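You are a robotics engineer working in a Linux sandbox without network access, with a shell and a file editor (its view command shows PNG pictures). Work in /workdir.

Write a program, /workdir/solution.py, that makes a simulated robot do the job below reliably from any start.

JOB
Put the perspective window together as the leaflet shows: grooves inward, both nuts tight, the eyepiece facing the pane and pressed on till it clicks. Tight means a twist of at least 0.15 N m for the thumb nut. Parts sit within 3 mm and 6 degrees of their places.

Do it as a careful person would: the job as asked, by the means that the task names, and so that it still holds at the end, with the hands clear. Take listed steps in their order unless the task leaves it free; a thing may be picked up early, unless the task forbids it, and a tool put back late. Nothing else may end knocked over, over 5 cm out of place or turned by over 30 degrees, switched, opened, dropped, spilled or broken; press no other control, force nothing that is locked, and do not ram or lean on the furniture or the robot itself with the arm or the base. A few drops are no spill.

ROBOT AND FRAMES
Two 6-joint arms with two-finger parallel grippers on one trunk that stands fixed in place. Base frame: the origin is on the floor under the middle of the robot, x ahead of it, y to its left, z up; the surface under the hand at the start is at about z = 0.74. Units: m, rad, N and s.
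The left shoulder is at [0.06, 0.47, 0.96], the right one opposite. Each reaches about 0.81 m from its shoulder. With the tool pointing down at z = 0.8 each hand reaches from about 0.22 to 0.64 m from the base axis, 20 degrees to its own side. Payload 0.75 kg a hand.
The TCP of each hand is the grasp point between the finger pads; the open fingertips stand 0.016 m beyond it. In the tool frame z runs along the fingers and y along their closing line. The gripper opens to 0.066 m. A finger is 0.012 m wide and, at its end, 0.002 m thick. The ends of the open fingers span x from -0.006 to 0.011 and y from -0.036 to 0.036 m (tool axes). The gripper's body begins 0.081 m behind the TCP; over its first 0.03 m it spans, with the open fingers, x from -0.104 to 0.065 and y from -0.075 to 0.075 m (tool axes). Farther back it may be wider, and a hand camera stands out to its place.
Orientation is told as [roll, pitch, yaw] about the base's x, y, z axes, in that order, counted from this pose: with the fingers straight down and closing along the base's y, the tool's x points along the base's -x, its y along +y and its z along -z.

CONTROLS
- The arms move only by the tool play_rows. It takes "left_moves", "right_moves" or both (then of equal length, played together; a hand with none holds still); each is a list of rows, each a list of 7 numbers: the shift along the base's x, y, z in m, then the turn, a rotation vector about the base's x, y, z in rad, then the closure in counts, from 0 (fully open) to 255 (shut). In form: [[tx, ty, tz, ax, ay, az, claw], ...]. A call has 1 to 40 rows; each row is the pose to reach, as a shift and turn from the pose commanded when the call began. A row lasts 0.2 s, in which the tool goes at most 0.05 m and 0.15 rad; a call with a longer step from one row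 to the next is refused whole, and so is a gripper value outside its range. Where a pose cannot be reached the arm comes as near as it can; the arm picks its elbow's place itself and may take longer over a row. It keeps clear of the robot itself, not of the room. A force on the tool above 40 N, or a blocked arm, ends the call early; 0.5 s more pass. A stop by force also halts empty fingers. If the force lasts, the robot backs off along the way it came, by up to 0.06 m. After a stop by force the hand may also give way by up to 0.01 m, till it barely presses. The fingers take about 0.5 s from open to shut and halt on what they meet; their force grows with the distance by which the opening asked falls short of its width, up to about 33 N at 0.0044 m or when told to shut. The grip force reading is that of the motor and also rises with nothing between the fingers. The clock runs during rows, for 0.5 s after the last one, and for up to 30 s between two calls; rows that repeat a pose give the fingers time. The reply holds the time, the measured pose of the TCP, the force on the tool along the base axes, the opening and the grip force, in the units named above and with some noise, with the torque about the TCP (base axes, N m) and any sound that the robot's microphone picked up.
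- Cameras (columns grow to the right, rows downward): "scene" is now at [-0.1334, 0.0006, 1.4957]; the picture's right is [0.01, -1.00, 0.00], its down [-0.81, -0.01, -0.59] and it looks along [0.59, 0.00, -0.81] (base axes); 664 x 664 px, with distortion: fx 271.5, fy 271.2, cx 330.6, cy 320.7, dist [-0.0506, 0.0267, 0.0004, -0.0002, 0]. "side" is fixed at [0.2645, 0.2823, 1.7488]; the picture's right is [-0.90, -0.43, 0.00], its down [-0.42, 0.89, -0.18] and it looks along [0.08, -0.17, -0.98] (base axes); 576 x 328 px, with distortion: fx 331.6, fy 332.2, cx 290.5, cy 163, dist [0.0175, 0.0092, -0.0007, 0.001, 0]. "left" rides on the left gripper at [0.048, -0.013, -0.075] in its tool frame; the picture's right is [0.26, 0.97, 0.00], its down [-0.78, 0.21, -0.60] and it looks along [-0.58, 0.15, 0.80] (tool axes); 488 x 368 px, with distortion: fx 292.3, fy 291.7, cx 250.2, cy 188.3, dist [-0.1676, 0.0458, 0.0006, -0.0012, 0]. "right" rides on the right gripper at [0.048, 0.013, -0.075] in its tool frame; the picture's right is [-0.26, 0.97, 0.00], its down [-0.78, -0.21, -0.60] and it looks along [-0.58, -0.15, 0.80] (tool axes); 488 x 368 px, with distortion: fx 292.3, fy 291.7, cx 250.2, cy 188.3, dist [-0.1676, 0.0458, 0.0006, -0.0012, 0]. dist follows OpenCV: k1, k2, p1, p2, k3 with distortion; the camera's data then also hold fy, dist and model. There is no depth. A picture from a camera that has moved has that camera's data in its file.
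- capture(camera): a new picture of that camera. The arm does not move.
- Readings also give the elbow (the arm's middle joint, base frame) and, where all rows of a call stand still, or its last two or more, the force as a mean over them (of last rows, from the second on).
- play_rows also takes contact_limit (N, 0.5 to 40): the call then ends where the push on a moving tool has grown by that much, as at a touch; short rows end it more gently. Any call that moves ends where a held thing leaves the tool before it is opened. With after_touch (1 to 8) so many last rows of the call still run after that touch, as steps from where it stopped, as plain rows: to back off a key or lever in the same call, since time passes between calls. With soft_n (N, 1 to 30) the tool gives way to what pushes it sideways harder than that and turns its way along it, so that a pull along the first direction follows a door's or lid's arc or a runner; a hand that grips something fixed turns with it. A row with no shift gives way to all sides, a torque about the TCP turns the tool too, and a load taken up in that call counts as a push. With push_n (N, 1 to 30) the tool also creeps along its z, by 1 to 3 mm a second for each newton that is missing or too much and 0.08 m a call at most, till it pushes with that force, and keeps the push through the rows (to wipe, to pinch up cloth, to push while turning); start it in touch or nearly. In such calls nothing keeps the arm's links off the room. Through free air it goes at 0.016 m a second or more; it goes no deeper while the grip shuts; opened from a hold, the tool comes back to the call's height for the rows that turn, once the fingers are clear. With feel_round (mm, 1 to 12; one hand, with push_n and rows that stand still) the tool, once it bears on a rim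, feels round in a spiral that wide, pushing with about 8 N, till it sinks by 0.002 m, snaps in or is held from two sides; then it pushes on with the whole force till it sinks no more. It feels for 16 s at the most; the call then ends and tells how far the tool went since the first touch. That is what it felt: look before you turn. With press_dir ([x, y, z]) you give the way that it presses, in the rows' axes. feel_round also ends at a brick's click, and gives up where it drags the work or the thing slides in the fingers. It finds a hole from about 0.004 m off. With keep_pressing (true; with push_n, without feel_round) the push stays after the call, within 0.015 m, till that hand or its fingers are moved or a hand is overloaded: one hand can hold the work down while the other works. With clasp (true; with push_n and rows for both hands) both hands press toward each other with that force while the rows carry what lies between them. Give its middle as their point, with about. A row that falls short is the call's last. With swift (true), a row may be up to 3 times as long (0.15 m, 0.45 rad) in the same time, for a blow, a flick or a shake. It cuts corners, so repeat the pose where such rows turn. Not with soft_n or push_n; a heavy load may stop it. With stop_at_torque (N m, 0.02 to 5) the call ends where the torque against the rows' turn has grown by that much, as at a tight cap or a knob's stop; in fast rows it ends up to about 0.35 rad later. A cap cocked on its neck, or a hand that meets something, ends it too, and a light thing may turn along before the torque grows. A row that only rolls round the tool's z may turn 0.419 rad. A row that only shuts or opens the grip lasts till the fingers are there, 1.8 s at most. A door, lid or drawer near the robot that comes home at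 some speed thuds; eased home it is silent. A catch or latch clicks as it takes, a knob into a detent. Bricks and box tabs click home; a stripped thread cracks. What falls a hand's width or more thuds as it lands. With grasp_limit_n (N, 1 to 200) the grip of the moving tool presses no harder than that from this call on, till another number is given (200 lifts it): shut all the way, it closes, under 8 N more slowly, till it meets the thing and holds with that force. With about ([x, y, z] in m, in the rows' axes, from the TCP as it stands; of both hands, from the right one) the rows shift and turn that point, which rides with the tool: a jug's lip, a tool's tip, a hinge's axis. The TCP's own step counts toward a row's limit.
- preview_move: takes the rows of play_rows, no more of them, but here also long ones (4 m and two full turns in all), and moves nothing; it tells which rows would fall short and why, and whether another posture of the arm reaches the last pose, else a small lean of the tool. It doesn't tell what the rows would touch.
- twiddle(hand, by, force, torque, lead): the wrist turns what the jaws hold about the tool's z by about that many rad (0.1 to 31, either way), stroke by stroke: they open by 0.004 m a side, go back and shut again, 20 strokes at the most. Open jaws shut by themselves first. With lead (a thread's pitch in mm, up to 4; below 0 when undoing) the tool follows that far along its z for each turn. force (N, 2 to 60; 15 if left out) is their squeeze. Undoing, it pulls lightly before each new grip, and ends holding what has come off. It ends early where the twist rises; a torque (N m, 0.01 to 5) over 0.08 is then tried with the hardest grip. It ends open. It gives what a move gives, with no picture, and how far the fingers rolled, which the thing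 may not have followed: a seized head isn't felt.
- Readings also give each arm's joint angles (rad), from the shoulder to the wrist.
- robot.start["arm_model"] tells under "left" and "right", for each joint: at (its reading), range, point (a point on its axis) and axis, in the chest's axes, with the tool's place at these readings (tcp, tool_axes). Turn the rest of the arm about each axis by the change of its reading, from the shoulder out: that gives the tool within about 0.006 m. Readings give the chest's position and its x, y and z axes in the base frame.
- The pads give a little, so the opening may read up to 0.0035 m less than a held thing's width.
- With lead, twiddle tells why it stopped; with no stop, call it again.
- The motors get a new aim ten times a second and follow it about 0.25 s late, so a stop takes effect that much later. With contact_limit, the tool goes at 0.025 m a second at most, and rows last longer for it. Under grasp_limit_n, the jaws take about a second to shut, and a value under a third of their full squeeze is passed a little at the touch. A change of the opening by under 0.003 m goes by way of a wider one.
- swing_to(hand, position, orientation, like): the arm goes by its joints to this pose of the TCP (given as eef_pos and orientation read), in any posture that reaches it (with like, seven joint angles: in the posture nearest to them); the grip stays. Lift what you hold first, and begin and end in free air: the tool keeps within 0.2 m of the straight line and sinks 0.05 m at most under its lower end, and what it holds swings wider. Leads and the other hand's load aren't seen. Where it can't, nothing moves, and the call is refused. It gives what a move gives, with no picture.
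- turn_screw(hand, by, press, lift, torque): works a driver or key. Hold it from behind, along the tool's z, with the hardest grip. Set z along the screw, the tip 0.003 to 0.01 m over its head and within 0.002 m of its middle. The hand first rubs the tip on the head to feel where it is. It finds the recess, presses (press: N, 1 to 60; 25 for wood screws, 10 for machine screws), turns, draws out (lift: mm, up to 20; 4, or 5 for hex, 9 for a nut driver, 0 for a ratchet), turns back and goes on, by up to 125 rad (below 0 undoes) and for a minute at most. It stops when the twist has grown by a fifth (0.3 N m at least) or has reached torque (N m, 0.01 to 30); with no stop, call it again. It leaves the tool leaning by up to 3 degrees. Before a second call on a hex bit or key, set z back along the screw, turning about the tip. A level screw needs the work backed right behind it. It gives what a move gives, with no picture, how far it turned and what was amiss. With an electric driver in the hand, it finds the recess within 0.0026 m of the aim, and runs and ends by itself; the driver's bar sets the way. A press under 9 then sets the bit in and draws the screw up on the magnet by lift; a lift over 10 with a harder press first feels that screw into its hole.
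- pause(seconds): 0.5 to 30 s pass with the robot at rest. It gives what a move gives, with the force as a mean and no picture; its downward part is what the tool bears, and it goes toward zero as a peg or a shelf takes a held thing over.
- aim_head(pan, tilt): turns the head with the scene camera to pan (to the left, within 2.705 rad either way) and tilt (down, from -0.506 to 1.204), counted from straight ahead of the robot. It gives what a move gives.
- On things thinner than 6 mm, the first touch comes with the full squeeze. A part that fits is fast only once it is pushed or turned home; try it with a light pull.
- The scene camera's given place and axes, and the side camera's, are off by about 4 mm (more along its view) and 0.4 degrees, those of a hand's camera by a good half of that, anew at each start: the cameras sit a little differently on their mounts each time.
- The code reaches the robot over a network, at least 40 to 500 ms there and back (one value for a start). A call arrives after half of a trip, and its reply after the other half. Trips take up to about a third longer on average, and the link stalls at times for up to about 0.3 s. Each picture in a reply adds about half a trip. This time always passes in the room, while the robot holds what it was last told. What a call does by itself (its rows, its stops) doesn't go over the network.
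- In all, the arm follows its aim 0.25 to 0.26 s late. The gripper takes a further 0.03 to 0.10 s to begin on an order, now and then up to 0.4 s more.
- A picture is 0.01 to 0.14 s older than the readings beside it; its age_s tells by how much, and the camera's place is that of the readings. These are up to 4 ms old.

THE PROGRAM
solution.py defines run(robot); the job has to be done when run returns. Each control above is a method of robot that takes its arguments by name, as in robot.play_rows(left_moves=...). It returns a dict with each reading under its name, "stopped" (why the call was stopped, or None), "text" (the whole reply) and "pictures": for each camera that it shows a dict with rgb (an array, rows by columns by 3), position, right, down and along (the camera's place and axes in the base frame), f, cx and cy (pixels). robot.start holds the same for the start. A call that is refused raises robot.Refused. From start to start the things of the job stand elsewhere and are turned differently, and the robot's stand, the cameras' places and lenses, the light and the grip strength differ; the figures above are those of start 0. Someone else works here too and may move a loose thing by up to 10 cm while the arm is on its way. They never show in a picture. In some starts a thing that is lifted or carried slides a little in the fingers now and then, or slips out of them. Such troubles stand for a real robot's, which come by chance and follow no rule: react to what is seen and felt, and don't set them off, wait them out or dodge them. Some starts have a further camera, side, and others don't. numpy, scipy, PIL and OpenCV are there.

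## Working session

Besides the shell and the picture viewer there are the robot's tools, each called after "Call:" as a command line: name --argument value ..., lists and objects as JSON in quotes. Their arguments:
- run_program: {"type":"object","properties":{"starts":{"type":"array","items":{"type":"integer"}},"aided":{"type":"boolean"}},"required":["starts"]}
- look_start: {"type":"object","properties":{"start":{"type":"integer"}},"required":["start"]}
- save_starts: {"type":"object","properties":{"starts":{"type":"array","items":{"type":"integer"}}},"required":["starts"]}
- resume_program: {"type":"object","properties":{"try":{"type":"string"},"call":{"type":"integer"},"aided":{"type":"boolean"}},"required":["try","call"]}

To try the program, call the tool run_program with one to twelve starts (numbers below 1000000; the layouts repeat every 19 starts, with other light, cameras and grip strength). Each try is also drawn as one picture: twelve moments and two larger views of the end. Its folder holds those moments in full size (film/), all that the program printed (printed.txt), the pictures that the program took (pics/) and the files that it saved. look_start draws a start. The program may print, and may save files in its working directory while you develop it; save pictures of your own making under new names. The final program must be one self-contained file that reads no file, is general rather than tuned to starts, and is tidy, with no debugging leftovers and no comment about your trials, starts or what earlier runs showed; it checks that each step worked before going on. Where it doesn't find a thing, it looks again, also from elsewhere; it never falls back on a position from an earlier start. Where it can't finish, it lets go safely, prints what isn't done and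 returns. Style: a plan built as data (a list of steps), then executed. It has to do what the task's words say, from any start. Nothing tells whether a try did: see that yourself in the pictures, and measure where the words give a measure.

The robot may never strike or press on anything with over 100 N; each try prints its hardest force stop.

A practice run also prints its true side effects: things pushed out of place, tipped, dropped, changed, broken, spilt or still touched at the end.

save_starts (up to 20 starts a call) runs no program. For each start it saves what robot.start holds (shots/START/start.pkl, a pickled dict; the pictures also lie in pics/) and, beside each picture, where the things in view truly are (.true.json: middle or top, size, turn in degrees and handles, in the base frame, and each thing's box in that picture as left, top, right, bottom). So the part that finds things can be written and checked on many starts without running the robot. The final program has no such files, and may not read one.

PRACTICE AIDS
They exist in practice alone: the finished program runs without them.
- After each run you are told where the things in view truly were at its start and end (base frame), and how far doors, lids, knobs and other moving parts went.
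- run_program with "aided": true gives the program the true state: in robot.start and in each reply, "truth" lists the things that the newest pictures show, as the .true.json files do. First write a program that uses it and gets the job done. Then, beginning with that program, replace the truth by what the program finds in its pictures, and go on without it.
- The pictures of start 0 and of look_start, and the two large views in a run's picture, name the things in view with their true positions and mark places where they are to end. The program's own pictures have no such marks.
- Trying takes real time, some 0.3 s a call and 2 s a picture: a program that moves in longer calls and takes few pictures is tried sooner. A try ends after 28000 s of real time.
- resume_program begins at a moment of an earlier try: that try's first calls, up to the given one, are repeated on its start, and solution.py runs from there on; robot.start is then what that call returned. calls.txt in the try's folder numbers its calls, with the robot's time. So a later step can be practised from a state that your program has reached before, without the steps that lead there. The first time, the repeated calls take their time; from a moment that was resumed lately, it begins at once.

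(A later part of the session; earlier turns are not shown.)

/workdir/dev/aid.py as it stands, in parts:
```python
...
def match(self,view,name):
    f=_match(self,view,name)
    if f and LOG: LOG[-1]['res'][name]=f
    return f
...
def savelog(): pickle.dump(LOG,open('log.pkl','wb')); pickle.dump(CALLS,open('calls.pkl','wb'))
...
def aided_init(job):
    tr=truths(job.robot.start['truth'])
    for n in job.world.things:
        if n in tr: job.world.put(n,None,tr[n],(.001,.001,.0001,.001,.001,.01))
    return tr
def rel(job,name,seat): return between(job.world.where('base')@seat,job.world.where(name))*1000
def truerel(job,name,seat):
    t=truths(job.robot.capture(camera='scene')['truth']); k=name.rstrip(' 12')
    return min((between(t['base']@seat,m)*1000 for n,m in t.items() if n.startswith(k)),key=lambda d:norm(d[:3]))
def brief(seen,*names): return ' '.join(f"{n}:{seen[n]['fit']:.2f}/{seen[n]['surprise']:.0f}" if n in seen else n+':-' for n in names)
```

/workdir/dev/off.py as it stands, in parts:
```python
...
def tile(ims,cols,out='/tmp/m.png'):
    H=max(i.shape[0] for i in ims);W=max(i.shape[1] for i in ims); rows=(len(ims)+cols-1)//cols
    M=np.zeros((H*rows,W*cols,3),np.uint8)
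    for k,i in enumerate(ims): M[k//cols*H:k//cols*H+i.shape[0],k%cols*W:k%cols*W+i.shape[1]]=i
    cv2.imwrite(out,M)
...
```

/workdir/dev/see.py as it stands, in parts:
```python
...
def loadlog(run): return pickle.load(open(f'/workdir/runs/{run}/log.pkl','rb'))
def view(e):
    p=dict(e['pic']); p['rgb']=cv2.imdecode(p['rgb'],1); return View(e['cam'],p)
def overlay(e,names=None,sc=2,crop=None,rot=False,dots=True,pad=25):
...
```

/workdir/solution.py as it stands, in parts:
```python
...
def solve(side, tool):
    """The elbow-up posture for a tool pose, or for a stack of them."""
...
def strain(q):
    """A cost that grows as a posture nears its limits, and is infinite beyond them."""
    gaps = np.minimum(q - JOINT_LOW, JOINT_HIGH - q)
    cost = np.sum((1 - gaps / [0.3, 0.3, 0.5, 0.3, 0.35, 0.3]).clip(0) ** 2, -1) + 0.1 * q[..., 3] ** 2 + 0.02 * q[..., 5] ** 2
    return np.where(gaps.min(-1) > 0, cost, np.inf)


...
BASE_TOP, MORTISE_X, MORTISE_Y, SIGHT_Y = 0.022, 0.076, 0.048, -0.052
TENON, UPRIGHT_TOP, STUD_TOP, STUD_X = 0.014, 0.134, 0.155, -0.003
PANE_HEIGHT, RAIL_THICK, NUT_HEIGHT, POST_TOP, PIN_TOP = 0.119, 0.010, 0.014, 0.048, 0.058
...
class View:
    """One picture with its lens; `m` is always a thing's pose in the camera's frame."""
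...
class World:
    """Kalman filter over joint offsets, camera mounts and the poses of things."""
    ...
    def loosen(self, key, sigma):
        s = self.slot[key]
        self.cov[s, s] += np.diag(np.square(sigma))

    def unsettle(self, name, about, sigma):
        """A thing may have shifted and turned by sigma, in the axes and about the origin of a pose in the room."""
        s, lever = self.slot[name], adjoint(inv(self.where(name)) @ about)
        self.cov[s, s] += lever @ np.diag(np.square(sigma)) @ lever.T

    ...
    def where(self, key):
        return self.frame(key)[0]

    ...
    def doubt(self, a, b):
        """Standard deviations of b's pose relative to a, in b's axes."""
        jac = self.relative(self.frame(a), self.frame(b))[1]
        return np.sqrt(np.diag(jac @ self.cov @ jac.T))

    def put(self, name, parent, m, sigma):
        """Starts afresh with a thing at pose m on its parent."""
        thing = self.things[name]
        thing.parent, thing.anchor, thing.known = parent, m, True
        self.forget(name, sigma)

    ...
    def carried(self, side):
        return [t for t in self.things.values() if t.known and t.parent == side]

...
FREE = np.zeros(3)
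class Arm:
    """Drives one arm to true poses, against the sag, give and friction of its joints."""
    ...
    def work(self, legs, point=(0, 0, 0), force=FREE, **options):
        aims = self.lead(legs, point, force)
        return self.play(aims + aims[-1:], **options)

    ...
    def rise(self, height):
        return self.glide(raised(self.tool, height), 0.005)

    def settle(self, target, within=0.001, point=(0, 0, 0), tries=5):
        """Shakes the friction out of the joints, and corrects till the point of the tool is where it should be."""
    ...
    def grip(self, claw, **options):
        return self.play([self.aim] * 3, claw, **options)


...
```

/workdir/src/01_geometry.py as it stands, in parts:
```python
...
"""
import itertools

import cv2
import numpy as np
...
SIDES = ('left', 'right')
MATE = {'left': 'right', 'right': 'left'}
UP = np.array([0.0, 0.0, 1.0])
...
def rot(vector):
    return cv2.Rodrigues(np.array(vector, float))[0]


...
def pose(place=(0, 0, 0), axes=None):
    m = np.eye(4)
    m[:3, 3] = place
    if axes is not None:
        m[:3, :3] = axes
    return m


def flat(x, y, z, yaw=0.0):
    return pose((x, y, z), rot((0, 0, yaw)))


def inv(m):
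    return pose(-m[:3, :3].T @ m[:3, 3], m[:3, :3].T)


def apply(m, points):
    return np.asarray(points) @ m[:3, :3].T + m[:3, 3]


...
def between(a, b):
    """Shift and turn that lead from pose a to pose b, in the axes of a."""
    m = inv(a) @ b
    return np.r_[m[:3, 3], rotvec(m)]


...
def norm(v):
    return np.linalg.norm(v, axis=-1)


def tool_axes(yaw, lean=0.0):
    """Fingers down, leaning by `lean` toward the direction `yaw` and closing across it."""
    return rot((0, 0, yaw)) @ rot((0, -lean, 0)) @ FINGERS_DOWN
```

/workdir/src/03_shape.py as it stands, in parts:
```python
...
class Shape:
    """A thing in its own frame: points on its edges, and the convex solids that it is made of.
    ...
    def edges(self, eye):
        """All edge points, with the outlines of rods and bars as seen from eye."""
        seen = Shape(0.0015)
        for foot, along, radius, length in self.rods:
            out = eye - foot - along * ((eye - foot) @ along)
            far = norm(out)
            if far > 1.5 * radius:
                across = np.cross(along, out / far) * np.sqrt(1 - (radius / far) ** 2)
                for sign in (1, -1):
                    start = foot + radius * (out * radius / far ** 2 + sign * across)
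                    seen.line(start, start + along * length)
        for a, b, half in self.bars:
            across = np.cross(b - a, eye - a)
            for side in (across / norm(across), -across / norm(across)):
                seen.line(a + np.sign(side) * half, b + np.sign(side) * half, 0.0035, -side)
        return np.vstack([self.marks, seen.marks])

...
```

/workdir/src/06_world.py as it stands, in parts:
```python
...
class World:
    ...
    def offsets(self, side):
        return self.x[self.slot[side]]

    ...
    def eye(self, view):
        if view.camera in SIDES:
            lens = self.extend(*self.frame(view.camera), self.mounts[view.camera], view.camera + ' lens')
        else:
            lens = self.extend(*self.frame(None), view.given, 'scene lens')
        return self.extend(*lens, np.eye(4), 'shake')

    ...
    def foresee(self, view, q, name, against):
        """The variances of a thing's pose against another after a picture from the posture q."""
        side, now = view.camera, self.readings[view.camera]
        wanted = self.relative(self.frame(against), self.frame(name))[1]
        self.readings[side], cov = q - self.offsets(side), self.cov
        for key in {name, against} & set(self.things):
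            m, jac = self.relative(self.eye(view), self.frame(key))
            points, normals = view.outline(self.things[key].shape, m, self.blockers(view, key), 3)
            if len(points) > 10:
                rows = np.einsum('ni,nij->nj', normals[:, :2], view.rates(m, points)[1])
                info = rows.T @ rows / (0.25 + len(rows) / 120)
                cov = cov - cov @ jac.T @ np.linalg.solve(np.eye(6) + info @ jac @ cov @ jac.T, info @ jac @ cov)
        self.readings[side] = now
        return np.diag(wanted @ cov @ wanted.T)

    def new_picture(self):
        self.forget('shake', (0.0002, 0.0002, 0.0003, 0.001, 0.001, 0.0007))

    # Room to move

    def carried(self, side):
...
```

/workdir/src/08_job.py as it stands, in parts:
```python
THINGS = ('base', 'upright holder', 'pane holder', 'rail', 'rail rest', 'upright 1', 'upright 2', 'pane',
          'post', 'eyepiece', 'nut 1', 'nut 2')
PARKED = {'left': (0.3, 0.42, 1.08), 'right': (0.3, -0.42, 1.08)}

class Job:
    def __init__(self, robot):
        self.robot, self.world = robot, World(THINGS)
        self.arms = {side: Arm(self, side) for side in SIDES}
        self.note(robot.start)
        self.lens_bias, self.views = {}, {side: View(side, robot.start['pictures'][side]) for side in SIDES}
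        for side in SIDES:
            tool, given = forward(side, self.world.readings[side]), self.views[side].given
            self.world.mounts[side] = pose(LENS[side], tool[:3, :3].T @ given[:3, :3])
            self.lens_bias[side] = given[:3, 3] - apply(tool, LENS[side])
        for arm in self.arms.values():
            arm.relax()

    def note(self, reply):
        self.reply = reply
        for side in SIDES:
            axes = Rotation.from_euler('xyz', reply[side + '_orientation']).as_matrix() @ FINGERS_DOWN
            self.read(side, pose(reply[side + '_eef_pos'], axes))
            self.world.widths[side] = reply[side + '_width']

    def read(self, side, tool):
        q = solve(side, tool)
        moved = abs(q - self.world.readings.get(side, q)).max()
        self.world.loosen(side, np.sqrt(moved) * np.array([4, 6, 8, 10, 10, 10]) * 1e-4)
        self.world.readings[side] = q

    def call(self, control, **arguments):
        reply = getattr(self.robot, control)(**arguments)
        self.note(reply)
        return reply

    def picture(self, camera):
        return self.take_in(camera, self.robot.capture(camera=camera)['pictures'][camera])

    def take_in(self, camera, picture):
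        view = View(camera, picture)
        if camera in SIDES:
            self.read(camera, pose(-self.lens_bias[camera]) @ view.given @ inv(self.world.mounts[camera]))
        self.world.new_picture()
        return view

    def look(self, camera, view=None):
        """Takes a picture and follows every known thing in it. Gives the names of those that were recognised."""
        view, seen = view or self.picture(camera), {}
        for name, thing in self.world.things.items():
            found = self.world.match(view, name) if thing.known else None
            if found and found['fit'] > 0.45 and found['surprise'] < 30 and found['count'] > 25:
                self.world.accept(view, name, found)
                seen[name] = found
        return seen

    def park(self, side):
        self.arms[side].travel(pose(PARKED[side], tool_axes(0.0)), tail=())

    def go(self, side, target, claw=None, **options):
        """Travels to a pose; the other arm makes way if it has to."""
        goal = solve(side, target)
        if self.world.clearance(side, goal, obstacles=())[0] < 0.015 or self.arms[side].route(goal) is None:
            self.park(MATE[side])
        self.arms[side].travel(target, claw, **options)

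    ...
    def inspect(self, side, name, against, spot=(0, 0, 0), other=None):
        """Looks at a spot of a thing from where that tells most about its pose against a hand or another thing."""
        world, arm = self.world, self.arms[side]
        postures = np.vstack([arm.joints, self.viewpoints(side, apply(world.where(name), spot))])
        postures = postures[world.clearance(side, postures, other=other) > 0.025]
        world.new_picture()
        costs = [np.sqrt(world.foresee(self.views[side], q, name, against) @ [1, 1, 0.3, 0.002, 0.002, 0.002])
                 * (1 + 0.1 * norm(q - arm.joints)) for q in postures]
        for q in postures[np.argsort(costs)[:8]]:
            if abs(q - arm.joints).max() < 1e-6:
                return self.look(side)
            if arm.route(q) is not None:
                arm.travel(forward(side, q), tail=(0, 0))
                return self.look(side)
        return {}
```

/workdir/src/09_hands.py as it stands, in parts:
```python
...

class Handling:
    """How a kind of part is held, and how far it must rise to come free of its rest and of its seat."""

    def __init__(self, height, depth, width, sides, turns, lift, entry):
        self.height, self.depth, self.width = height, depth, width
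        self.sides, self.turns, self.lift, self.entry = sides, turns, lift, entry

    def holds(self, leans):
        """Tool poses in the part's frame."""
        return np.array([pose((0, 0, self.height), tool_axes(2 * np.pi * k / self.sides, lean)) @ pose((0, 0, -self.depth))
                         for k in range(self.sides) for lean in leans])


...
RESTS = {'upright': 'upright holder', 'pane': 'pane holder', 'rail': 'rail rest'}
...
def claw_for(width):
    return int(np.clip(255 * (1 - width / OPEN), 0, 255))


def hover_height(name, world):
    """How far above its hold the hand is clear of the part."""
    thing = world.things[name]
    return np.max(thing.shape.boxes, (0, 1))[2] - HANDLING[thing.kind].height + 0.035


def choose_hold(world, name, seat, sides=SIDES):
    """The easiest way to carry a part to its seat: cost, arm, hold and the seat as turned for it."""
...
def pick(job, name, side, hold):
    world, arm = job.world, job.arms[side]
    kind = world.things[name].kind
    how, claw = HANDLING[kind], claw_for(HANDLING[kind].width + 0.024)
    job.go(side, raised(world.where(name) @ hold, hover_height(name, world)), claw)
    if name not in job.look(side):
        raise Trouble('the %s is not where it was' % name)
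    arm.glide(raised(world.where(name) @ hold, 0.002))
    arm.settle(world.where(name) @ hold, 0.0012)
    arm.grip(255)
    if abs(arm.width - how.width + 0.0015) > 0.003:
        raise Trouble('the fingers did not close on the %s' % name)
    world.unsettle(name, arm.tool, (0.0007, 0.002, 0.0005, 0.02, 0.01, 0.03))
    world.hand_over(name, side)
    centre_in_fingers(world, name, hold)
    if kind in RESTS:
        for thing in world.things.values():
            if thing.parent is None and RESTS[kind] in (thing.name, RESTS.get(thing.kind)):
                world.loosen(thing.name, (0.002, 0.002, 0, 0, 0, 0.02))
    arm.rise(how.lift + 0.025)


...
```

View /tmp/m.png

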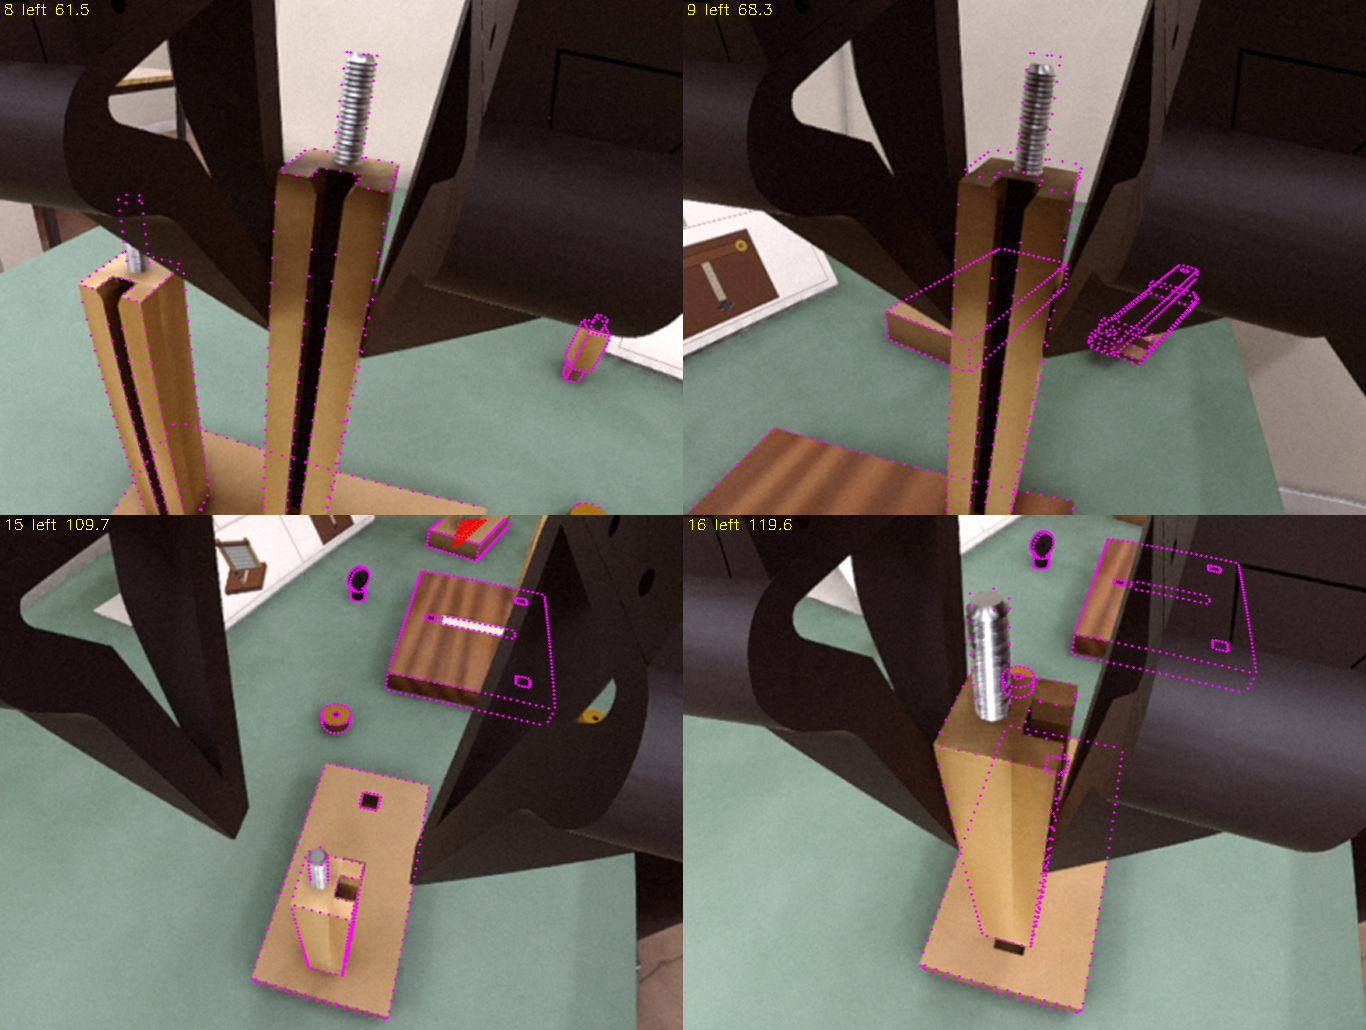

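```bash
cd /workdir; python - <<'E'
p='/workdir/src/09_hands.py'; s=open(p).read()
a=s.index('class Handling'); b=s.index('RESTS =')
s=s[:a]+'''@dataclass
class Handling:
    """How a kind of part is held and put in."""
    height: float  # where it is pinched, above its foot
    depth: float  # and how far beyond the TCP
    width: float
    sides: int  # from how many sides it can be pinched
    turns: int  # in how many turns it fits its seat
    lift: float  # how deep it stands in its holder
    entry: float  # how far above its seat it first touches
    corner: tuple = (0.0, 0.0)  # the corner of its foot that goes in first
    tilt: float = 0.0  # by how much that corner is tipped down
    push: float = 3.0  # the force that sends it home

    def holds(self, leans):
        """Tool poses in the part's frame."""
        return np.array([pose((0, 0, self.height), tool_axes(2 * np.pi * k / self.sides, lean)) @ pose((0, 0, -self.depth))
                         for k in range(self.sides) for lean in leans])


HANDLING = {'upright': Handling(0.108, 0.002, 0.020, 4, 1, 0.014, TENON, (0.0065, 0.0065), 0.16, 12),
            'pane': Handling(0.108, 0.004, 0.004, 2, 2, 0.020, 0.120, (0.0725, 0), 0.05),
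            'rail': Handling(0.005, 0.006, 0.020, 2, 2, 0.0, 0.021),
            'nut': Handling(0.0115, 0.009, 0.025, 16, 16, 0.0, 0.011),
            'post': Handling(0.036, 0.005, 0.016, 4, 4, 0.0, TENON, (0.005, 0.005), 0.2, 12),
            'eyepiece': Handling(0.029, 0.008, 0.006, 2, 2, 0.0, 0.010, push=20)}
'''+s[b:]
open(p,'w').write(s)
p='/workdir/src/01_geometry.py'; s=open(p).read()
s=s.replace("import itertools\n","import itertools\nfrom dataclasses import dataclass\n")
open(p,'w').write(s)
p='/workdir/src/08_job.py'; s=open(p).read()
s=s.replace('''        self.note(reply)
        return reply
''','''        self.note(reply)
        self.shaken |= {side for side in SIDES if side + '_moves' in arguments or arguments.get('hand') == side}
        return reply
''').replace("        self.note(robot.start)\n","        self.shaken = set()\n        self.note(robot.start)\n")
s=s.replace('''        view, seen = view or self.picture(camera), {}
''','''        view, seen = view or self.picture(camera), {}
        while self.shaken:
            side = self.shaken.pop()
            for thing in self.world.carried(side):
                self.world.unsettle(thing.name, self.world.where(side), SLIP)
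''').replace("PARKED = {","SLIP = (0.0015, 0.0001, 0.0015, 0.002, 0.025, 0.002)\nPARKED = {")
open(p,'w').write(s)
p='/workdir/dev/aid.py'; s=open(p).read()
s+='''
class Counted:
    def __init__(self,robot,n=0): self.r=robot; self.n=n; self.start=robot.start; self.Refused=robot.Refused
    def __getattr__(self,k):
        def f(**kw):
            self.n+=1; return getattr(self.r,k)(**kw)
        return f
def checkpoint(job,tag):
    r=job.robot; job.robot=None; views=job.views; reply=job.reply; job.reply={k:v for k,v in reply.items() if k not in('pictures','truth')}
    d=dict(job.__dict__); d.pop('views'); d.pop('world'); d['arms']={s:{k:v for k,v in a.__dict__.items() if k not in('job','world')} for s,a in job.arms.items()}
    d['w']={k:v for k,v in job.world.__dict__.items() if k!='things'}; d['things']={n:{k:v for k,v in t.__dict__.items() if k!='shape'} for n,t in job.world.things.items()}
    d['lens']={s:dict(f=v.focal[0],fy=v.focal[1],cx=v.centre[0],cy=v.centre[1],dist=v.dist,size=tuple(v.size)) for s,v in views.items()}
    pickle.dump(d,open(f'ck_{r.n}_{tag.replace(" ","")}.pkl','wb')); job.robot=r; job.reply=reply; print('== checkpoint',tag,'call',r.n,'t',reply['t'])
def restore(robot,blob,n):
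    import base64,zlib
    d=pickle.loads(zlib.decompress(base64.b85decode(blob))); job=Job.__new__(Job); job.world=w=World(THINGS); w.__dict__.update(d.pop('w'))
    for k,t in d.pop('things').items(): w.things[k].__dict__.update(t)
    arms=d.pop('arms'); lens=d.pop('lens'); job.__dict__.update(d); job.robot=Counted(robot,n); job.arms={s:Arm(job,s) for s in SIDES}
    for s in SIDES: job.arms[s].__dict__.update(arms[s])
    job.views={s:View(s,dict(l,rgb=np.zeros((l['size'][1],l['size'][0],3),np.uint8),position=(0,0,0),right=(1,0,0),down=(0,1,0),along=(0,0,1))) for s,l in lens.items()}
    return job
'''
open(p,'w').write(s)
E
cat > dev/build.sh <<'E'
#!/bin/bash
# build.sh script [checkpoint file]  -> solution.py (dev build)
cd /workdir; cat src/*.py dev/aid.py $1 > solution.py
python - "$2" <<'P' >> solution.py
import sys,zlib,base64,re
f=sys.argv[1]
print('CK=',repr((base64.b85encode(zlib.compress(open(f,'rb').read())),int(re.search(r'ck_(\d+)_',f)[1]),re.search(r'ck_\d+_(.*)\.pkl',f)[1])) if f else None)
P
python -c "import solution"
E
chmod +x dev/build.sh
cat > src/10_fitting.py <<'E'
# ---------------------------------------------------------------- putting in

SEATS = {'upright 1': flat(-MORTISE_X, MORTISE_Y, BASE_TOP - TENON),
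         'upright 2': flat(MORTISE_X, MORTISE_Y, BASE_TOP - TENON, np.pi),
         'pane': flat(0, MORTISE_Y, BASE_TOP),
         'rail': flat(0, MORTISE_Y, BASE_TOP - TENON + UPRIGHT_TOP),
         'nut 1': flat(STUD_X - MORTISE_X, MORTISE_Y, BASE_TOP - TENON + UPRIGHT_TOP + RAIL_THICK),
         'nut 2': flat(MORTISE_X - STUD_X, MORTISE_Y, BASE_TOP - TENON + UPRIGHT_TOP + RAIL_THICK),
         'post': flat(0, SIGHT_Y, BASE_TOP - TENON),
         'eyepiece': flat(0, SIGHT_Y, BASE_TOP - TENON + POST_TOP)}


class Fitting:
    """Leads a held part into its seat. Poses of the part are given in the seat's frame."""

    def __init__(self, job, name, seat):
        self.job, self.world, self.name, self.seat = job, job.world, name, seat
        thing = self.world.things[name]
        self.arm, self.how, self.force = job.arms[thing.parent], HANDLING[thing.kind], FREE
        corners = [np.array([*self.how.corner, 0]) * (a, b, 0) for a in (1, -1) for b in (1, -1)]
        self.corner = min(corners, key=self.strain_at)
        self.way = self.corner / max(norm(self.corner), 1e-9)

    @property
    def frame(self):
        return self.world.where('base') @ self.seat

    @property
    def place(self):
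        """Where the leading corner is, from where it belongs."""
        return apply(inv(self.frame) @ self.world.where(self.name), self.corner) - self.corner

    @property
    def point(self):
        return apply(inv(self.arm.tool) @ self.world.where(self.name), self.corner)

    def strain_at(self, corner):
        tipped = pose(self.how.entry * UP, rot(np.cross(UP, corner) / max(norm(corner), 1e-9) * self.how.tilt))
        return strain(solve(self.arm.side, self.frame @ tipped @ inv(self.world.where(self.name)) @ self.arm.tool))

    def tool_at(self, place, tilt=0.0):
        part = pose(place + self.corner, rot(np.cross(UP, self.way) * tilt)) @ pose(-self.corner)
        return self.frame @ part @ inv(self.world.where(self.name)) @ self.arm.tool

    def over(self, gap):
        return self.tool_at((self.how.entry + gap) * UP - 0.003 * self.way, self.how.tilt)

    def move(self, place, tilt, force, rows):
        force = self.frame[:3, :3] @ force
        reply = self.arm.work([(self.tool_at(place, tilt), force, rows)], self.point, self.force)
        self.force = force
        print('   ', self.name, 'at', self.place * 1000, rel(self.job, self.name, self.seat)[3:], reply[self.arm.side + '_force'])
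        return reply

    def line_up(self):
        job, arm = self.job, self.arm
        job.go(arm.side, self.over(0.012))
        print(brief(job.look(arm.side), self.name, 'base'), self.place * 1000)
        ahead = solve(arm.side, np.array([self.over(0.012), self.over(0), self.tool_at(FREE)]))
        print(brief(job.inspect(MATE[arm.side], self.name, 'base', other=ahead), self.name, 'base'), self.place * 1000, self.world.doubt('base', self.name) * 1000)
        arm.settle(self.over(0.003), 0.0008, self.point)
        for side in SIDES:
            print(brief(job.look(side), self.name, 'base'), self.place * 1000, self.world.doubt('base', self.name) * 1000)

    def enter(self):
        how = self.how
        mouth = how.entry * UP
        self.move(mouth - 0.003 * self.way - 0.001 * UP, how.tilt, -1.5 * UP, 5)
        for push in (0.3, 0.8, 1.3, 1.8):
            if self.place[2] < how.entry - 0.003 and self.place @ self.way > -0.001:
                break
            self.move(mouth - 0.003 * UP, how.tilt, push * self.way - 2 * UP, 4)
        if how.tilt:
            self.move(self.place * (1, 1, 0) + mouth - 0.006 * UP, 0, -2 * UP, 10)

    def send_home(self):
        aside = self.place * (1, 1, 0)
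        self.move(aside, 0, -2 * UP, 4 + int(self.how.entry / 0.005))
        self.move(aside, 0, -self.how.push * UP, 4)
        self.move(self.place, 0, FREE, 4)

    def let_go(self):
        world, arm = self.world, self.arm
        arm.grip(claw_for(self.how.width + 0.024))
        world.loosen('base', (0.004, 0.004, 0, 0, 0, 0.03))
        world.put(self.name, 'base', self.seat, (0.0003, 0.0003, 0.002, 0.015, 0.015, 0.015))
        arm.rise(hover_height(self.name, world))
        print(brief(self.job.look(MATE[arm.side]), self.name, 'base'), self.place * 1000)


E
cat > dev/x9.py <<'E'
def take(job,name):
    w=job.world
    cost,side,hold,end=choose_hold(w,name,w.where('base')@SEATS[name]); seat=inv(w.where('base'))@end
    print(name,side,round(cost,2),hold[:3,2]); job.park(MATE[side])
    job.inspect(side,name,side,(0,0,HANDLING[w.things[name].kind].height))
    pick(job,name,side,hold); print('width',job.arms[side].width*1000,brief(job.look(side),name),between(hold,inv(w.where(name))@job.arms[side].tool)*1000)
    return Fitting(job,name,seat)
def run(robot):
  try:
    names=list(SEATS)
    if CK: job=restore(robot,*CK[:2]); names=names[[n.replace(' ','') for n in names].index(CK[2]):]
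    else:
        job=Job(Counted(robot)); aided_init(job)
        for s in SIDES: job.look(s,job.take_in(s,robot.start['pictures'][s]))
        for s in SIDES:
            job.park(MATE[s])
            for k in range(2): job.inspect(s,'base',s)
    for name in names:
        checkpoint(job,name)
        if name=='nut 1': break
        f=take(job,name); f.line_up(); f.enter(); f.send_home(); f.let_go(); print('true',truerel(job,name,f.seat))
  finally: savelog()
E
dev/build.sh dev/x9.py
```

```text
(no output)
```

Call:
run_program --starts '[6]' --aided true

```text
start 6: the program crashed; ended at 186 s after 78 calls; force stops 0; side effects: none; picture: runs/019_start6/film.png
truly, at the start (base frame, m): window base middle [0.4, -0.013, 0.751], turned 96.0 degrees; grooved upright middle [0.426, 0.348, 0.825], turned -173.0 degrees; grooved upright middle [0.432, 0.293, 0.825], turned -173.0 degrees; grid pane middle [0.447, -0.311, 0.805], turned -101.0 degrees; top rail middle [0.304, -0.343, 0.759], turned -113.0 degrees; sight post middle [0.627, 0.153, 0.769], turned -174.0 degrees; thumb nut middle [0.495, 0.161, 0.747], turned 35.0 degrees; thumb nut middle [0.27, 0.072, 0.747], turned 73.0 degrees; eyepiece middle [0.549, -0.05, 0.76], turned 53.0 degrees; pane holder middle [0.447, -0.311, 0.753], turned -101.0 degrees; upright holder middle [0.432, 0.293, 0.751], turned -83.0 degrees; rail rest middle [0.304, -0.343, 0.747], turned -113.0 degrees; leaflet middle [0.732, -0.103, 0.873], turned -99.0 degrees
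truly, at the end (base frame, m): window base middle [0.399, -0.009, 0.751], turned 94.0 degrees; grooved upright middle [0.345, 0.064, 0.825], turned -86.0 degrees; grooved upright middle [0.357, -0.088, 0.825], turned 94.0 degrees; grid pane middle [0.447, -0.311, 0.805], turned -101.0 degrees; top rail middle [0.304, -0.343, 0.759], turned -113.0 degrees; sight post middle [0.627, 0.153, 0.769], turned -174.0 degrees; thumb nut middle [0.495, 0.161, 0.747], turned 35.0 degrees; thumb nut middle [0.27, 0.072, 0.747], turned 73.0 degrees; eyepiece middle [0.549, -0.05, 0.76], turned 53.0 degrees; pane holder middle [0.447, -0.311, 0.753], turned -101.0 degrees; rail rest middle [0.304, -0.343, 0.747], turned -113.0 degrees; leaflet middle [0.732, -0.103, 0.873], turned -99.0 degrees; upright holder middle [0.432, 0.293, 0.751], turned -83.0 degrees
se:0.94/1 [-1.4 -2.  16.6] [0.5 0.2 0.2 1.4 3.9 3.1]
upright 1:0.55/2 base:0.75/1 [-1.9 -2.1 16.5] [0.2 0.1 0.2 1.3 1.9 2.9]
    upright 1 at [-0.8 -3.4 12.8] [-117.6  109.    -1.2] [-0.3, 4.3, 5.6]
    upright 1 at [-1.5 -2.1 12.6] [-116.1  116.1   -3.3] [7.3, -7.5, 0.8]
    upright 1 at [ 0.1  0.4 10.7] [-111.5  110.6   -1.5] [6.0, -10.0, -3.5]
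    upright 1 at [3.5 3.3 2.2] [  3.3 -13.4  -4.8] [-9.8, 13.3, -0.4]
    upright 1 at [3.3 3.1 0.3] [ 0.7 -3.4 -3.5] [8.5, -13.9, 0.1]
    upright 1 at [5.6 1.9 0.2] [-13.8 -10.2 -11.5] [-1.3, -1.2, 8.3]
    upright 1 at [5.5 2.2 0.3] [-5.6 -3.3 -7.4] [5.9, -11.1, -2.7]
upright 1:0.62/0 base:0.76/1 [-0.  -0.1  0.4]
true [-0.1 -0.2  0.   0.  -0.   0. ]
== checkpoint upright 2 call 43 t 107.3
upright 2 left 0.03 [ 0.  0. -1.]
width 18.8 upright 2:0.54/1 [ 0.1  0.3  1.3  7.9  1.  -1. ]
upright 2:0.61/0 base:0.92/1 [ 0.5 -2.3 26.1]
upright 2:- base:0.85/0 [ 0.5 -2.3 26.1] [0.1 0.2 0.3 2.2 1.3 4.4]
upright 2:0.60/0 base:0.93/1 [ 0.9 -2.1 15.7] [0.1 0.2 0.3 2.1 1.3 4. ]
upright 2:- base:0.84/0 [ 0.9 -2.1 15.7] [0.1 0.2 0.3 2.1 1.3 4. ]
    upright 2 at [ 1.7 -3.1 12.8] [-112.4 -113.    -0.6] [-3.8, 7.3, 3.3]
    upright 2 at [ 2.  -2.6 12.7] [-115.8 -116.6   -7.2] [-6.2, 4.9, 6.4]
    upright 2 at [-1.8  3.6  9.6] [-103.5 -107.9   -3.3] [0.0, -2.4, 3.8]
    upright 2 at [-5.3  4.6  5.2] [-2.3  7.6  4. ] [-2.1, 4.4, 2.3]
    upright 2 at [-4.7  3.8  0.3] [-0.2  0.6  1. ] [4.7, -5.3, 6.2]
    upright 2 at [-3.6  2.4  0. ] [-5.2 -6.5  1. ] [1.5, -3.5, 14.0]
    upright 2 at [-3.6  1.4 -0.1] [1.8 3.6 3.1] [-4.7, 8.7, 1.4]
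upright 2:- base:0.84/1 [ 0. -0.  0.]
true [-0.6 -0.8  0.   0.   0.   0. ]
== checkpoint pane call 74 t 173.6
pane right 0.07 [-0.1  0.  -1. ]
Traceback (most recent call last):
  File "solution.py", line 1237, in run
    f=take(job,name); f.line_up(); f.enter(); f.send_home(); f.let_go(); print('true',truerel(job,name,f.seat))
  File "solution.py", line 1222, in take
    pick(job,name,side,hold); print('width',job.arms[side].width*1000,brief(job.look(side),name),between(hold,inv(w.where(name))@job.arms[side].tool)*1000)
    ~~~~^^^^^^^^^^^^^^^^^^^^
  File "solution.py", line 1038, in pick
    raise Trouble('the %s is not where it was' % name)
<run_path>.Trouble: the pane is not where it was
```

```bash
cd /workdir; cat runs/019_start6/printed.txt | head -c 5000
```

```text
== checkpoint upright 1 call 12 t 40.0
upright 1 left 0.2 [-0.4  0.  -0.9]
width 19.2 upright 1:0.71/1 [ 0.2  0.1  1.2 -7.4 -2.   7.6]
upright 1:0.71/0 base:0.94/2 [-3.1 -3.7 28. ]
upright 1:0.51/13 base:0.78/0 [-3.7 -3.3 27.5] [0.2 0.2 0.2 1.3 2.1 3.2]
upright 1:0.72/1 base:0.94/1 [-1.4 -2.  16.6] [0.5 0.2 0.2 1.4 3.9 3.1]
upright 1:0.55/2 base:0.75/1 [-1.9 -2.1 16.5] [0.2 0.1 0.2 1.3 1.9 2.9]
    upright 1 at [-0.8 -3.4 12.8] [-117.6  109.    -1.2] [-0.3, 4.3, 5.6]
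    upright 1 at [-1.5 -2.1 12.6] [-116.1  116.1   -3.3] [7.3, -7.5, 0.8]
    upright 1 at [ 0.1  0.4 10.7] [-111.5  110.6   -1.5] [6.0, -10.0, -3.5]
    upright 1 at [3.5 3.3 2.2] [  3.3 -13.4  -4.8] [-9.8, 13.3, -0.4]
    upright 1 at [3.3 3.1 0.3] [ 0.7 -3.4 -3.5] [8.5, -13.9, 0.1]
    upright 1 at [5.6 1.9 0.2] [-13.8 -10.2 -11.5] [-1.3, -1.2, 8.3]
    upright 1 at [5.5 2.2 0.3] [-5.6 -3.3 -7.4] [5.9, -11.1, -2.7]
upright 1:0.62/0 base:0.76/1 [-0.  -0.1  0.4]
true [-0.1 -0.2  0.   0.  -0.   0. ]
== checkpoint upright 2 call 43 t 107.3
upright 2 left 0.03 [ 0.  0. -1.]
width 18.8 upright 2:0.54/1 [ 0.1  0.3  1.3  7.9  1.  -1. ]
upright 2:0.61/0 base:0.92/1 [ 0.5 -2.3 26.1]
upright 2:- base:0.85/0 [ 0.5 -2.3 26.1] [0.1 0.2 0.3 2.2 1.3 4.4]
upright 2:0.60/0 base:0.93/1 [ 0.9 -2.1 15.7] [0.1 0.2 0.3 2.1 1.3 4. ]
upright 2:- base:0.84/0 [ 0.9 -2.1 15.7] [0.1 0.2 0.3 2.1 1.3 4. ]
    upright 2 at [ 1.7 -3.1 12.8] [-112.4 -113.    -0.6] [-3.8, 7.3, 3.3]
    upright 2 at [ 2.  -2.6 12.7] [-115.8 -116.6   -7.2] [-6.2, 4.9, 6.4]
    upright 2 at [-1.8  3.6  9.6] [-103.5 -107.9   -3.3] [0.0, -2.4, 3.8]
    upright 2 at [-5.3  4.6  5.2] [-2.3  7.6  4. ] [-2.1, 4.4, 2.3]
    upright 2 at [-4.7  3.8  0.3] [-0.2  0.6  1. ] [4.7, -5.3, 6.2]
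    upright 2 at [-3.6  2.4  0. ] [-5.2 -6.5  1. ] [1.5, -3.5, 14.0]
    upright 2 at [-3.6  1.4 -0.1] [1.8 3.6 3.1] [-4.7, 8.7, 1.4]
upright 2:- base:0.84/1 [ 0. -0.  0.]
true [-0.6 -0.8  0.   0.   0.   0. ]
== checkpoint pane call 74 t 173.6
pane right 0.07 [-0.1  0.  -1. ]
Traceback (most recent call last):
  File "solution.py", line 1237, in run
    f=take(job,name); f.line_up(); f.enter(); f.send_home(); f.let_go(); print('true',truerel(job,name,f.seat))
  File "solution.py", line 1222, in take
    pick(job,name,side,hold); print('width',job.arms[side].width*1000,brief(job.look(side),name),between(hold,inv(w.where(name))@job.arms[side].tool)*1000)
    ~~~~^^^^^^^^^^^^^^^^^^^^
  File "solution.py", line 1038, in pick
    raise Trouble('the %s is not where it was' % name)
<run_path>.Trouble: the pane is not where it was
```

```bash
cd /workdir; python dev/see.py 019_start6 | cut -c1-170 | tail -9; python dev/see.py 019_start6 2 1.4 18 21 22 23
```

```text
15 121.0 left base:0.85/1 upright holder:0.81/1 pane holder:0.90/0 upright 2:0.51/2 pane:0.23/0 eyepiece:0.75/0 nut 2:0.95/0
16 133.5 left base:0.88/0 upright holder:0.94/0 upright 2:0.54/1 eyepiece:0.71/0
17 140.1 left base:0.92/1 upright 1:0.75/1 upright 2:0.61/0 post:0.62/1
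18 140.1 right base:0.85/0 pane holder:0.79/2 rail:0.82/3 rail rest:0.72/1 pane:0.61/3
19 151.9 left base:0.93/1 upright 1:0.69/0 upright 2:0.60/0 post:0.67/0
20 151.9 right base:0.84/0 pane holder:0.78/0 rail:0.83/1 rail rest:0.73/0 pane:0.61/1
21 173.6 right base:0.84/1 pane holder:0.78/0 rail:0.82/1 rail rest:0.75/0 pane:0.63/1
22 177.5 right base:0.82/0 pane holder:0.78/0 rail:0.82/1 rail rest:0.76/0 pane:0.62/0
23 185.6 right pane holder:0.90/1 rail:0.93/3 pane:0.39/1 post:0.66/0 eyepiece:0.72/1
```

View /tmp/m.png

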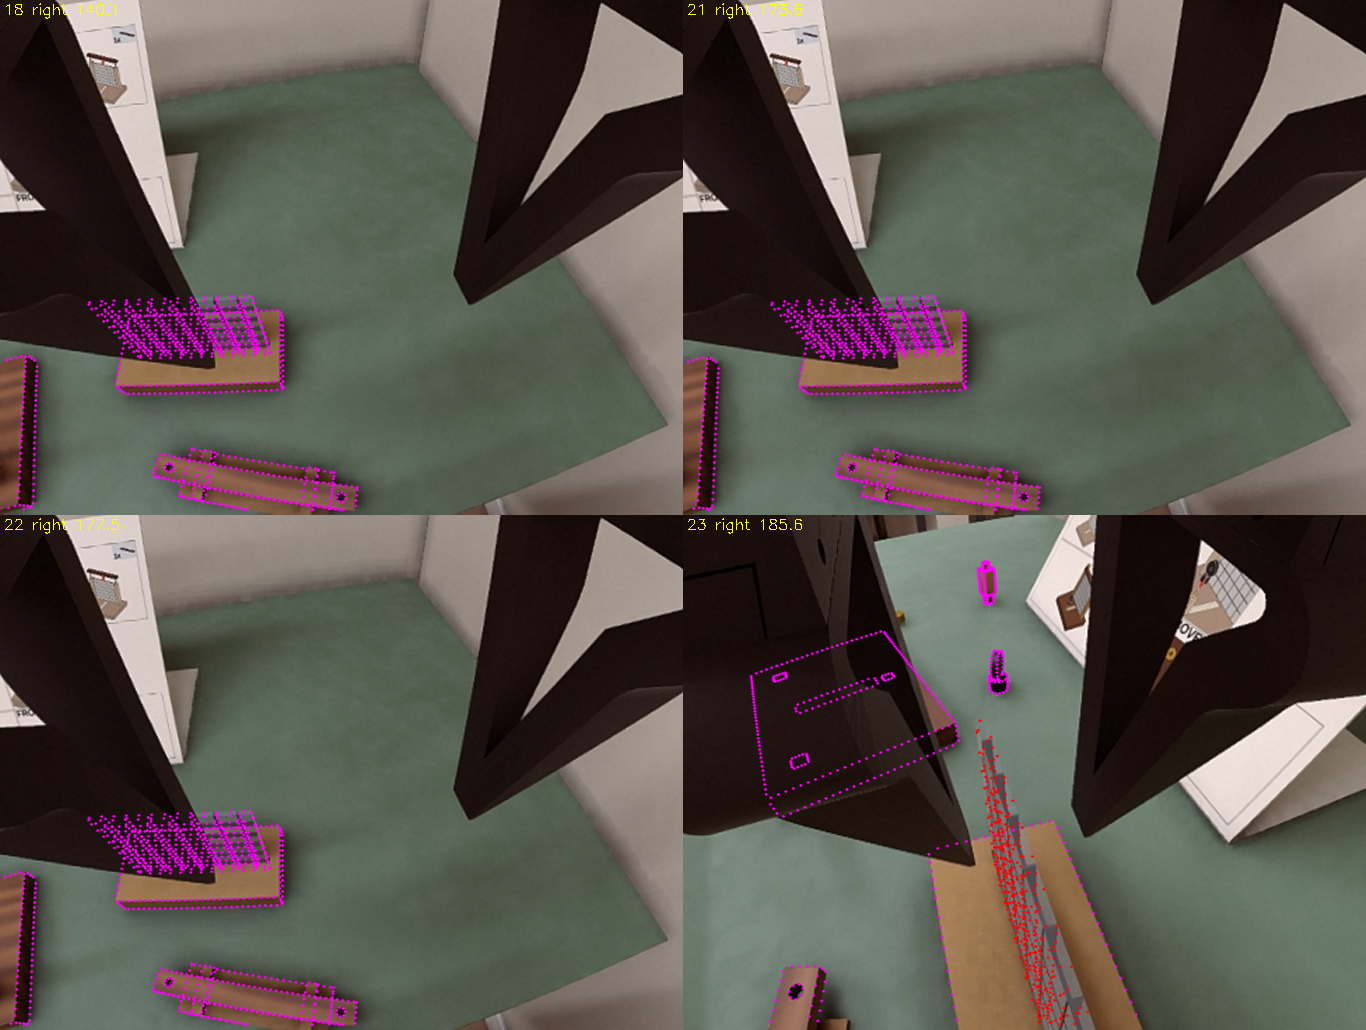

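```bash
cd /workdir; cat > dev/refit.py <<'E'
from dev.see import *
def restore_world(e):
    w=World(THINGS); b=e['before']; w.x=b['x'].copy(); w.cov=b['cov'].copy(); w.readings=dict(b['rd']); w.widths=dict(b['wd']); w.mounts=b['mounts']
    for n,(p,a,k) in b['th'].items(): t=w.things[n]; t.parent,t.anchor,t.known=p,a,k
    return w
E
cat > /tmp/a.py <<'E'
from dev.refit import *
L=loadlog('019_start6'); ims=[]
for i in (1,2,4,11,15,18,23):
    e=L[i]; w=restore_world(e); v=view(e); w.loosen('pane',(.002,.001,.0003,.04,.003,.02)); f=w.match(v,'pane')
    if not f: continue
    print(i,e['cam'],round(f['fit'],2),f['count'],between(w.where('pane holder')@pose((0,0,.006)),w.eye(v)[0]@f['pose'])*1000)
    e['res']={'pane':f}; ims.append(overlay(e,sc=2,crop='pane',rot=True)[:500,:450])
tile(ims,4)
E
python /tmp/a.py
```

```text
1 right 0.61 424 [ 18.7 -18.2  -3.6 -45.4 -19.  -56.7]
2 left 0.27 830 [ -7.2   0.3  -1.4 -13.9  -1.   -6.8]
4 right 0.62 53 [-7.8  1.1  0.8 -4.9  2.3  6.6]
15 left 0.22 42 [ 0.3  0.9  0.6 -8.4  0.1 -3.9]
18 right 0.63 234 [-0.9  0.2  0.3 -2.4  1.  -1.7]
23 right 0.4 647 [-0.4 -1.   0.4 -6.8  0.7  0.5]
```

View /tmp/m.png

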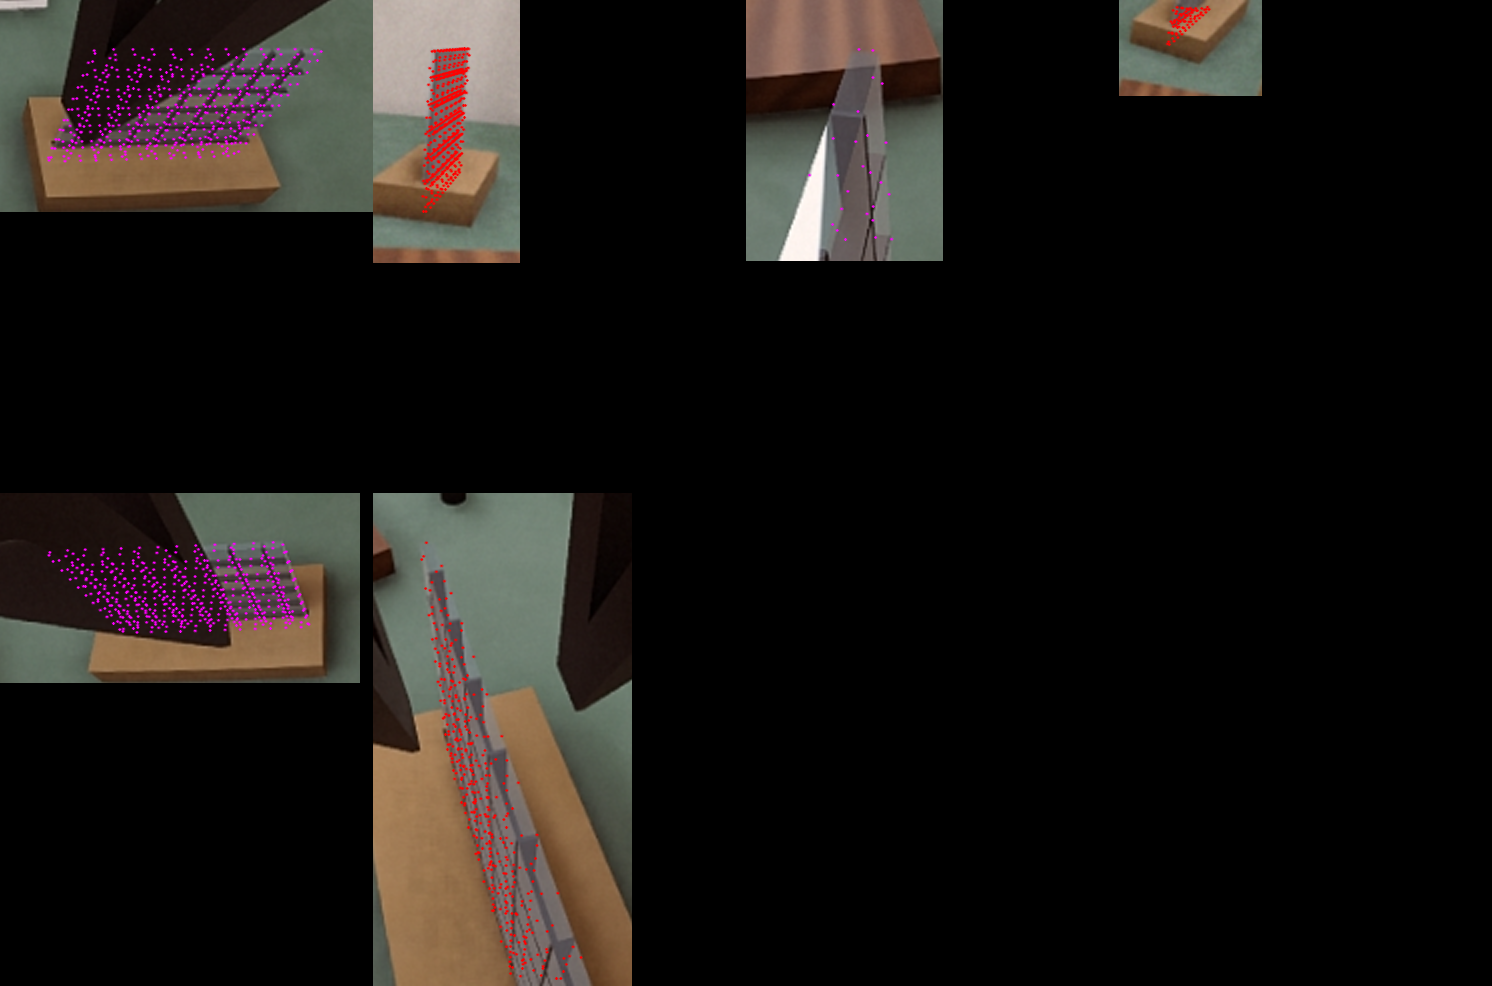

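```bash
cd /workdir; python - <<'E'
p='/workdir/src/03_shape.py'; s=open(p).read()
s=s.replace('''        seen = Shape(0.0015)
''','''        seen = Shape(0.0015)
        if self.bars and abs(eye[1]) < 0.33 * norm(eye - self.marks[:, :3].mean(0)):
            return seen.marks
''').replace('''with the outlines of rods and bars as seen from eye."""''','''with the outlines of rods and bars as seen from eye. A grid seen edge-on has none."""''')
open(p,'w').write(s)
p='/workdir/src/06_world.py'; s=open(p).read()
s=s.replace('''        self.readings[side], cov = q - self.offsets(side), self.cov
        for key in {name, against} & set(self.things):
''','''        self.readings[side], cov, keys = q - self.offsets(side), self.cov.copy(), {name, against} & set(self.things)
        for key in keys:
            cov[self.slot[key], self.slot[key]] += np.diag([0.002] * 3 + [0.02] * 3) ** 2
        for key in keys:
''')
s=s.replace('''0.001, 0.001, 0.0007))
''','''0.001, 0.001, 0.0007))
        for name in self.things:
            self.loosen(name, (0.0001, 0.0001, 0.00003, 0.0003, 0.0003, 0.001))
''')
open(p,'w').write(s)
p='/workdir/src/08_job.py'; s=open(p).read()
s=s.replace("        world.new_picture()\n        costs","        costs").replace("(1 + 0.1 * norm(q - arm.joints))","(1 + 0.06 * norm(q - arm.joints))")
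open(p,'w').write(s)
p='/workdir/src/09_hands.py'; s=open(p).read()
s=s.replace("    if name not in job.look(side):\n","    if not {name, RESTS.get(kind)} & set(job.look(side)):\n")
s=s.replace('''        for thing in world.things.values():
            if thing.parent is None and RESTS[kind] in (thing.name, RESTS.get(thing.kind)):
                world.loosen(thing.name, (0.002, 0.002, 0, 0, 0, 0.02))
''','''        world.loosen(RESTS[kind], (0.002, 0.002, 0, 0, 0, 0.02))
''')
open(p,'w').write(s)
p='/workdir/dev/aid.py'; s=open(p).read()
s=s.replace("    return tr\n",'''    for n,t in job.world.things.items():
        if t.kind in RESTS and n in tr and RESTS[t.kind] in tr: job.world.put(n,RESTS[t.kind],inv(tr[RESTS[t.kind]])@tr[n],(.001,.001,.0002,.005,.005,.01))
    return tr
''')
open(p,'w').write(s)
E
dev/build.sh dev/x9.py runs/019_start6/ck_74_pane.pkl
```

```text
(no output)
```

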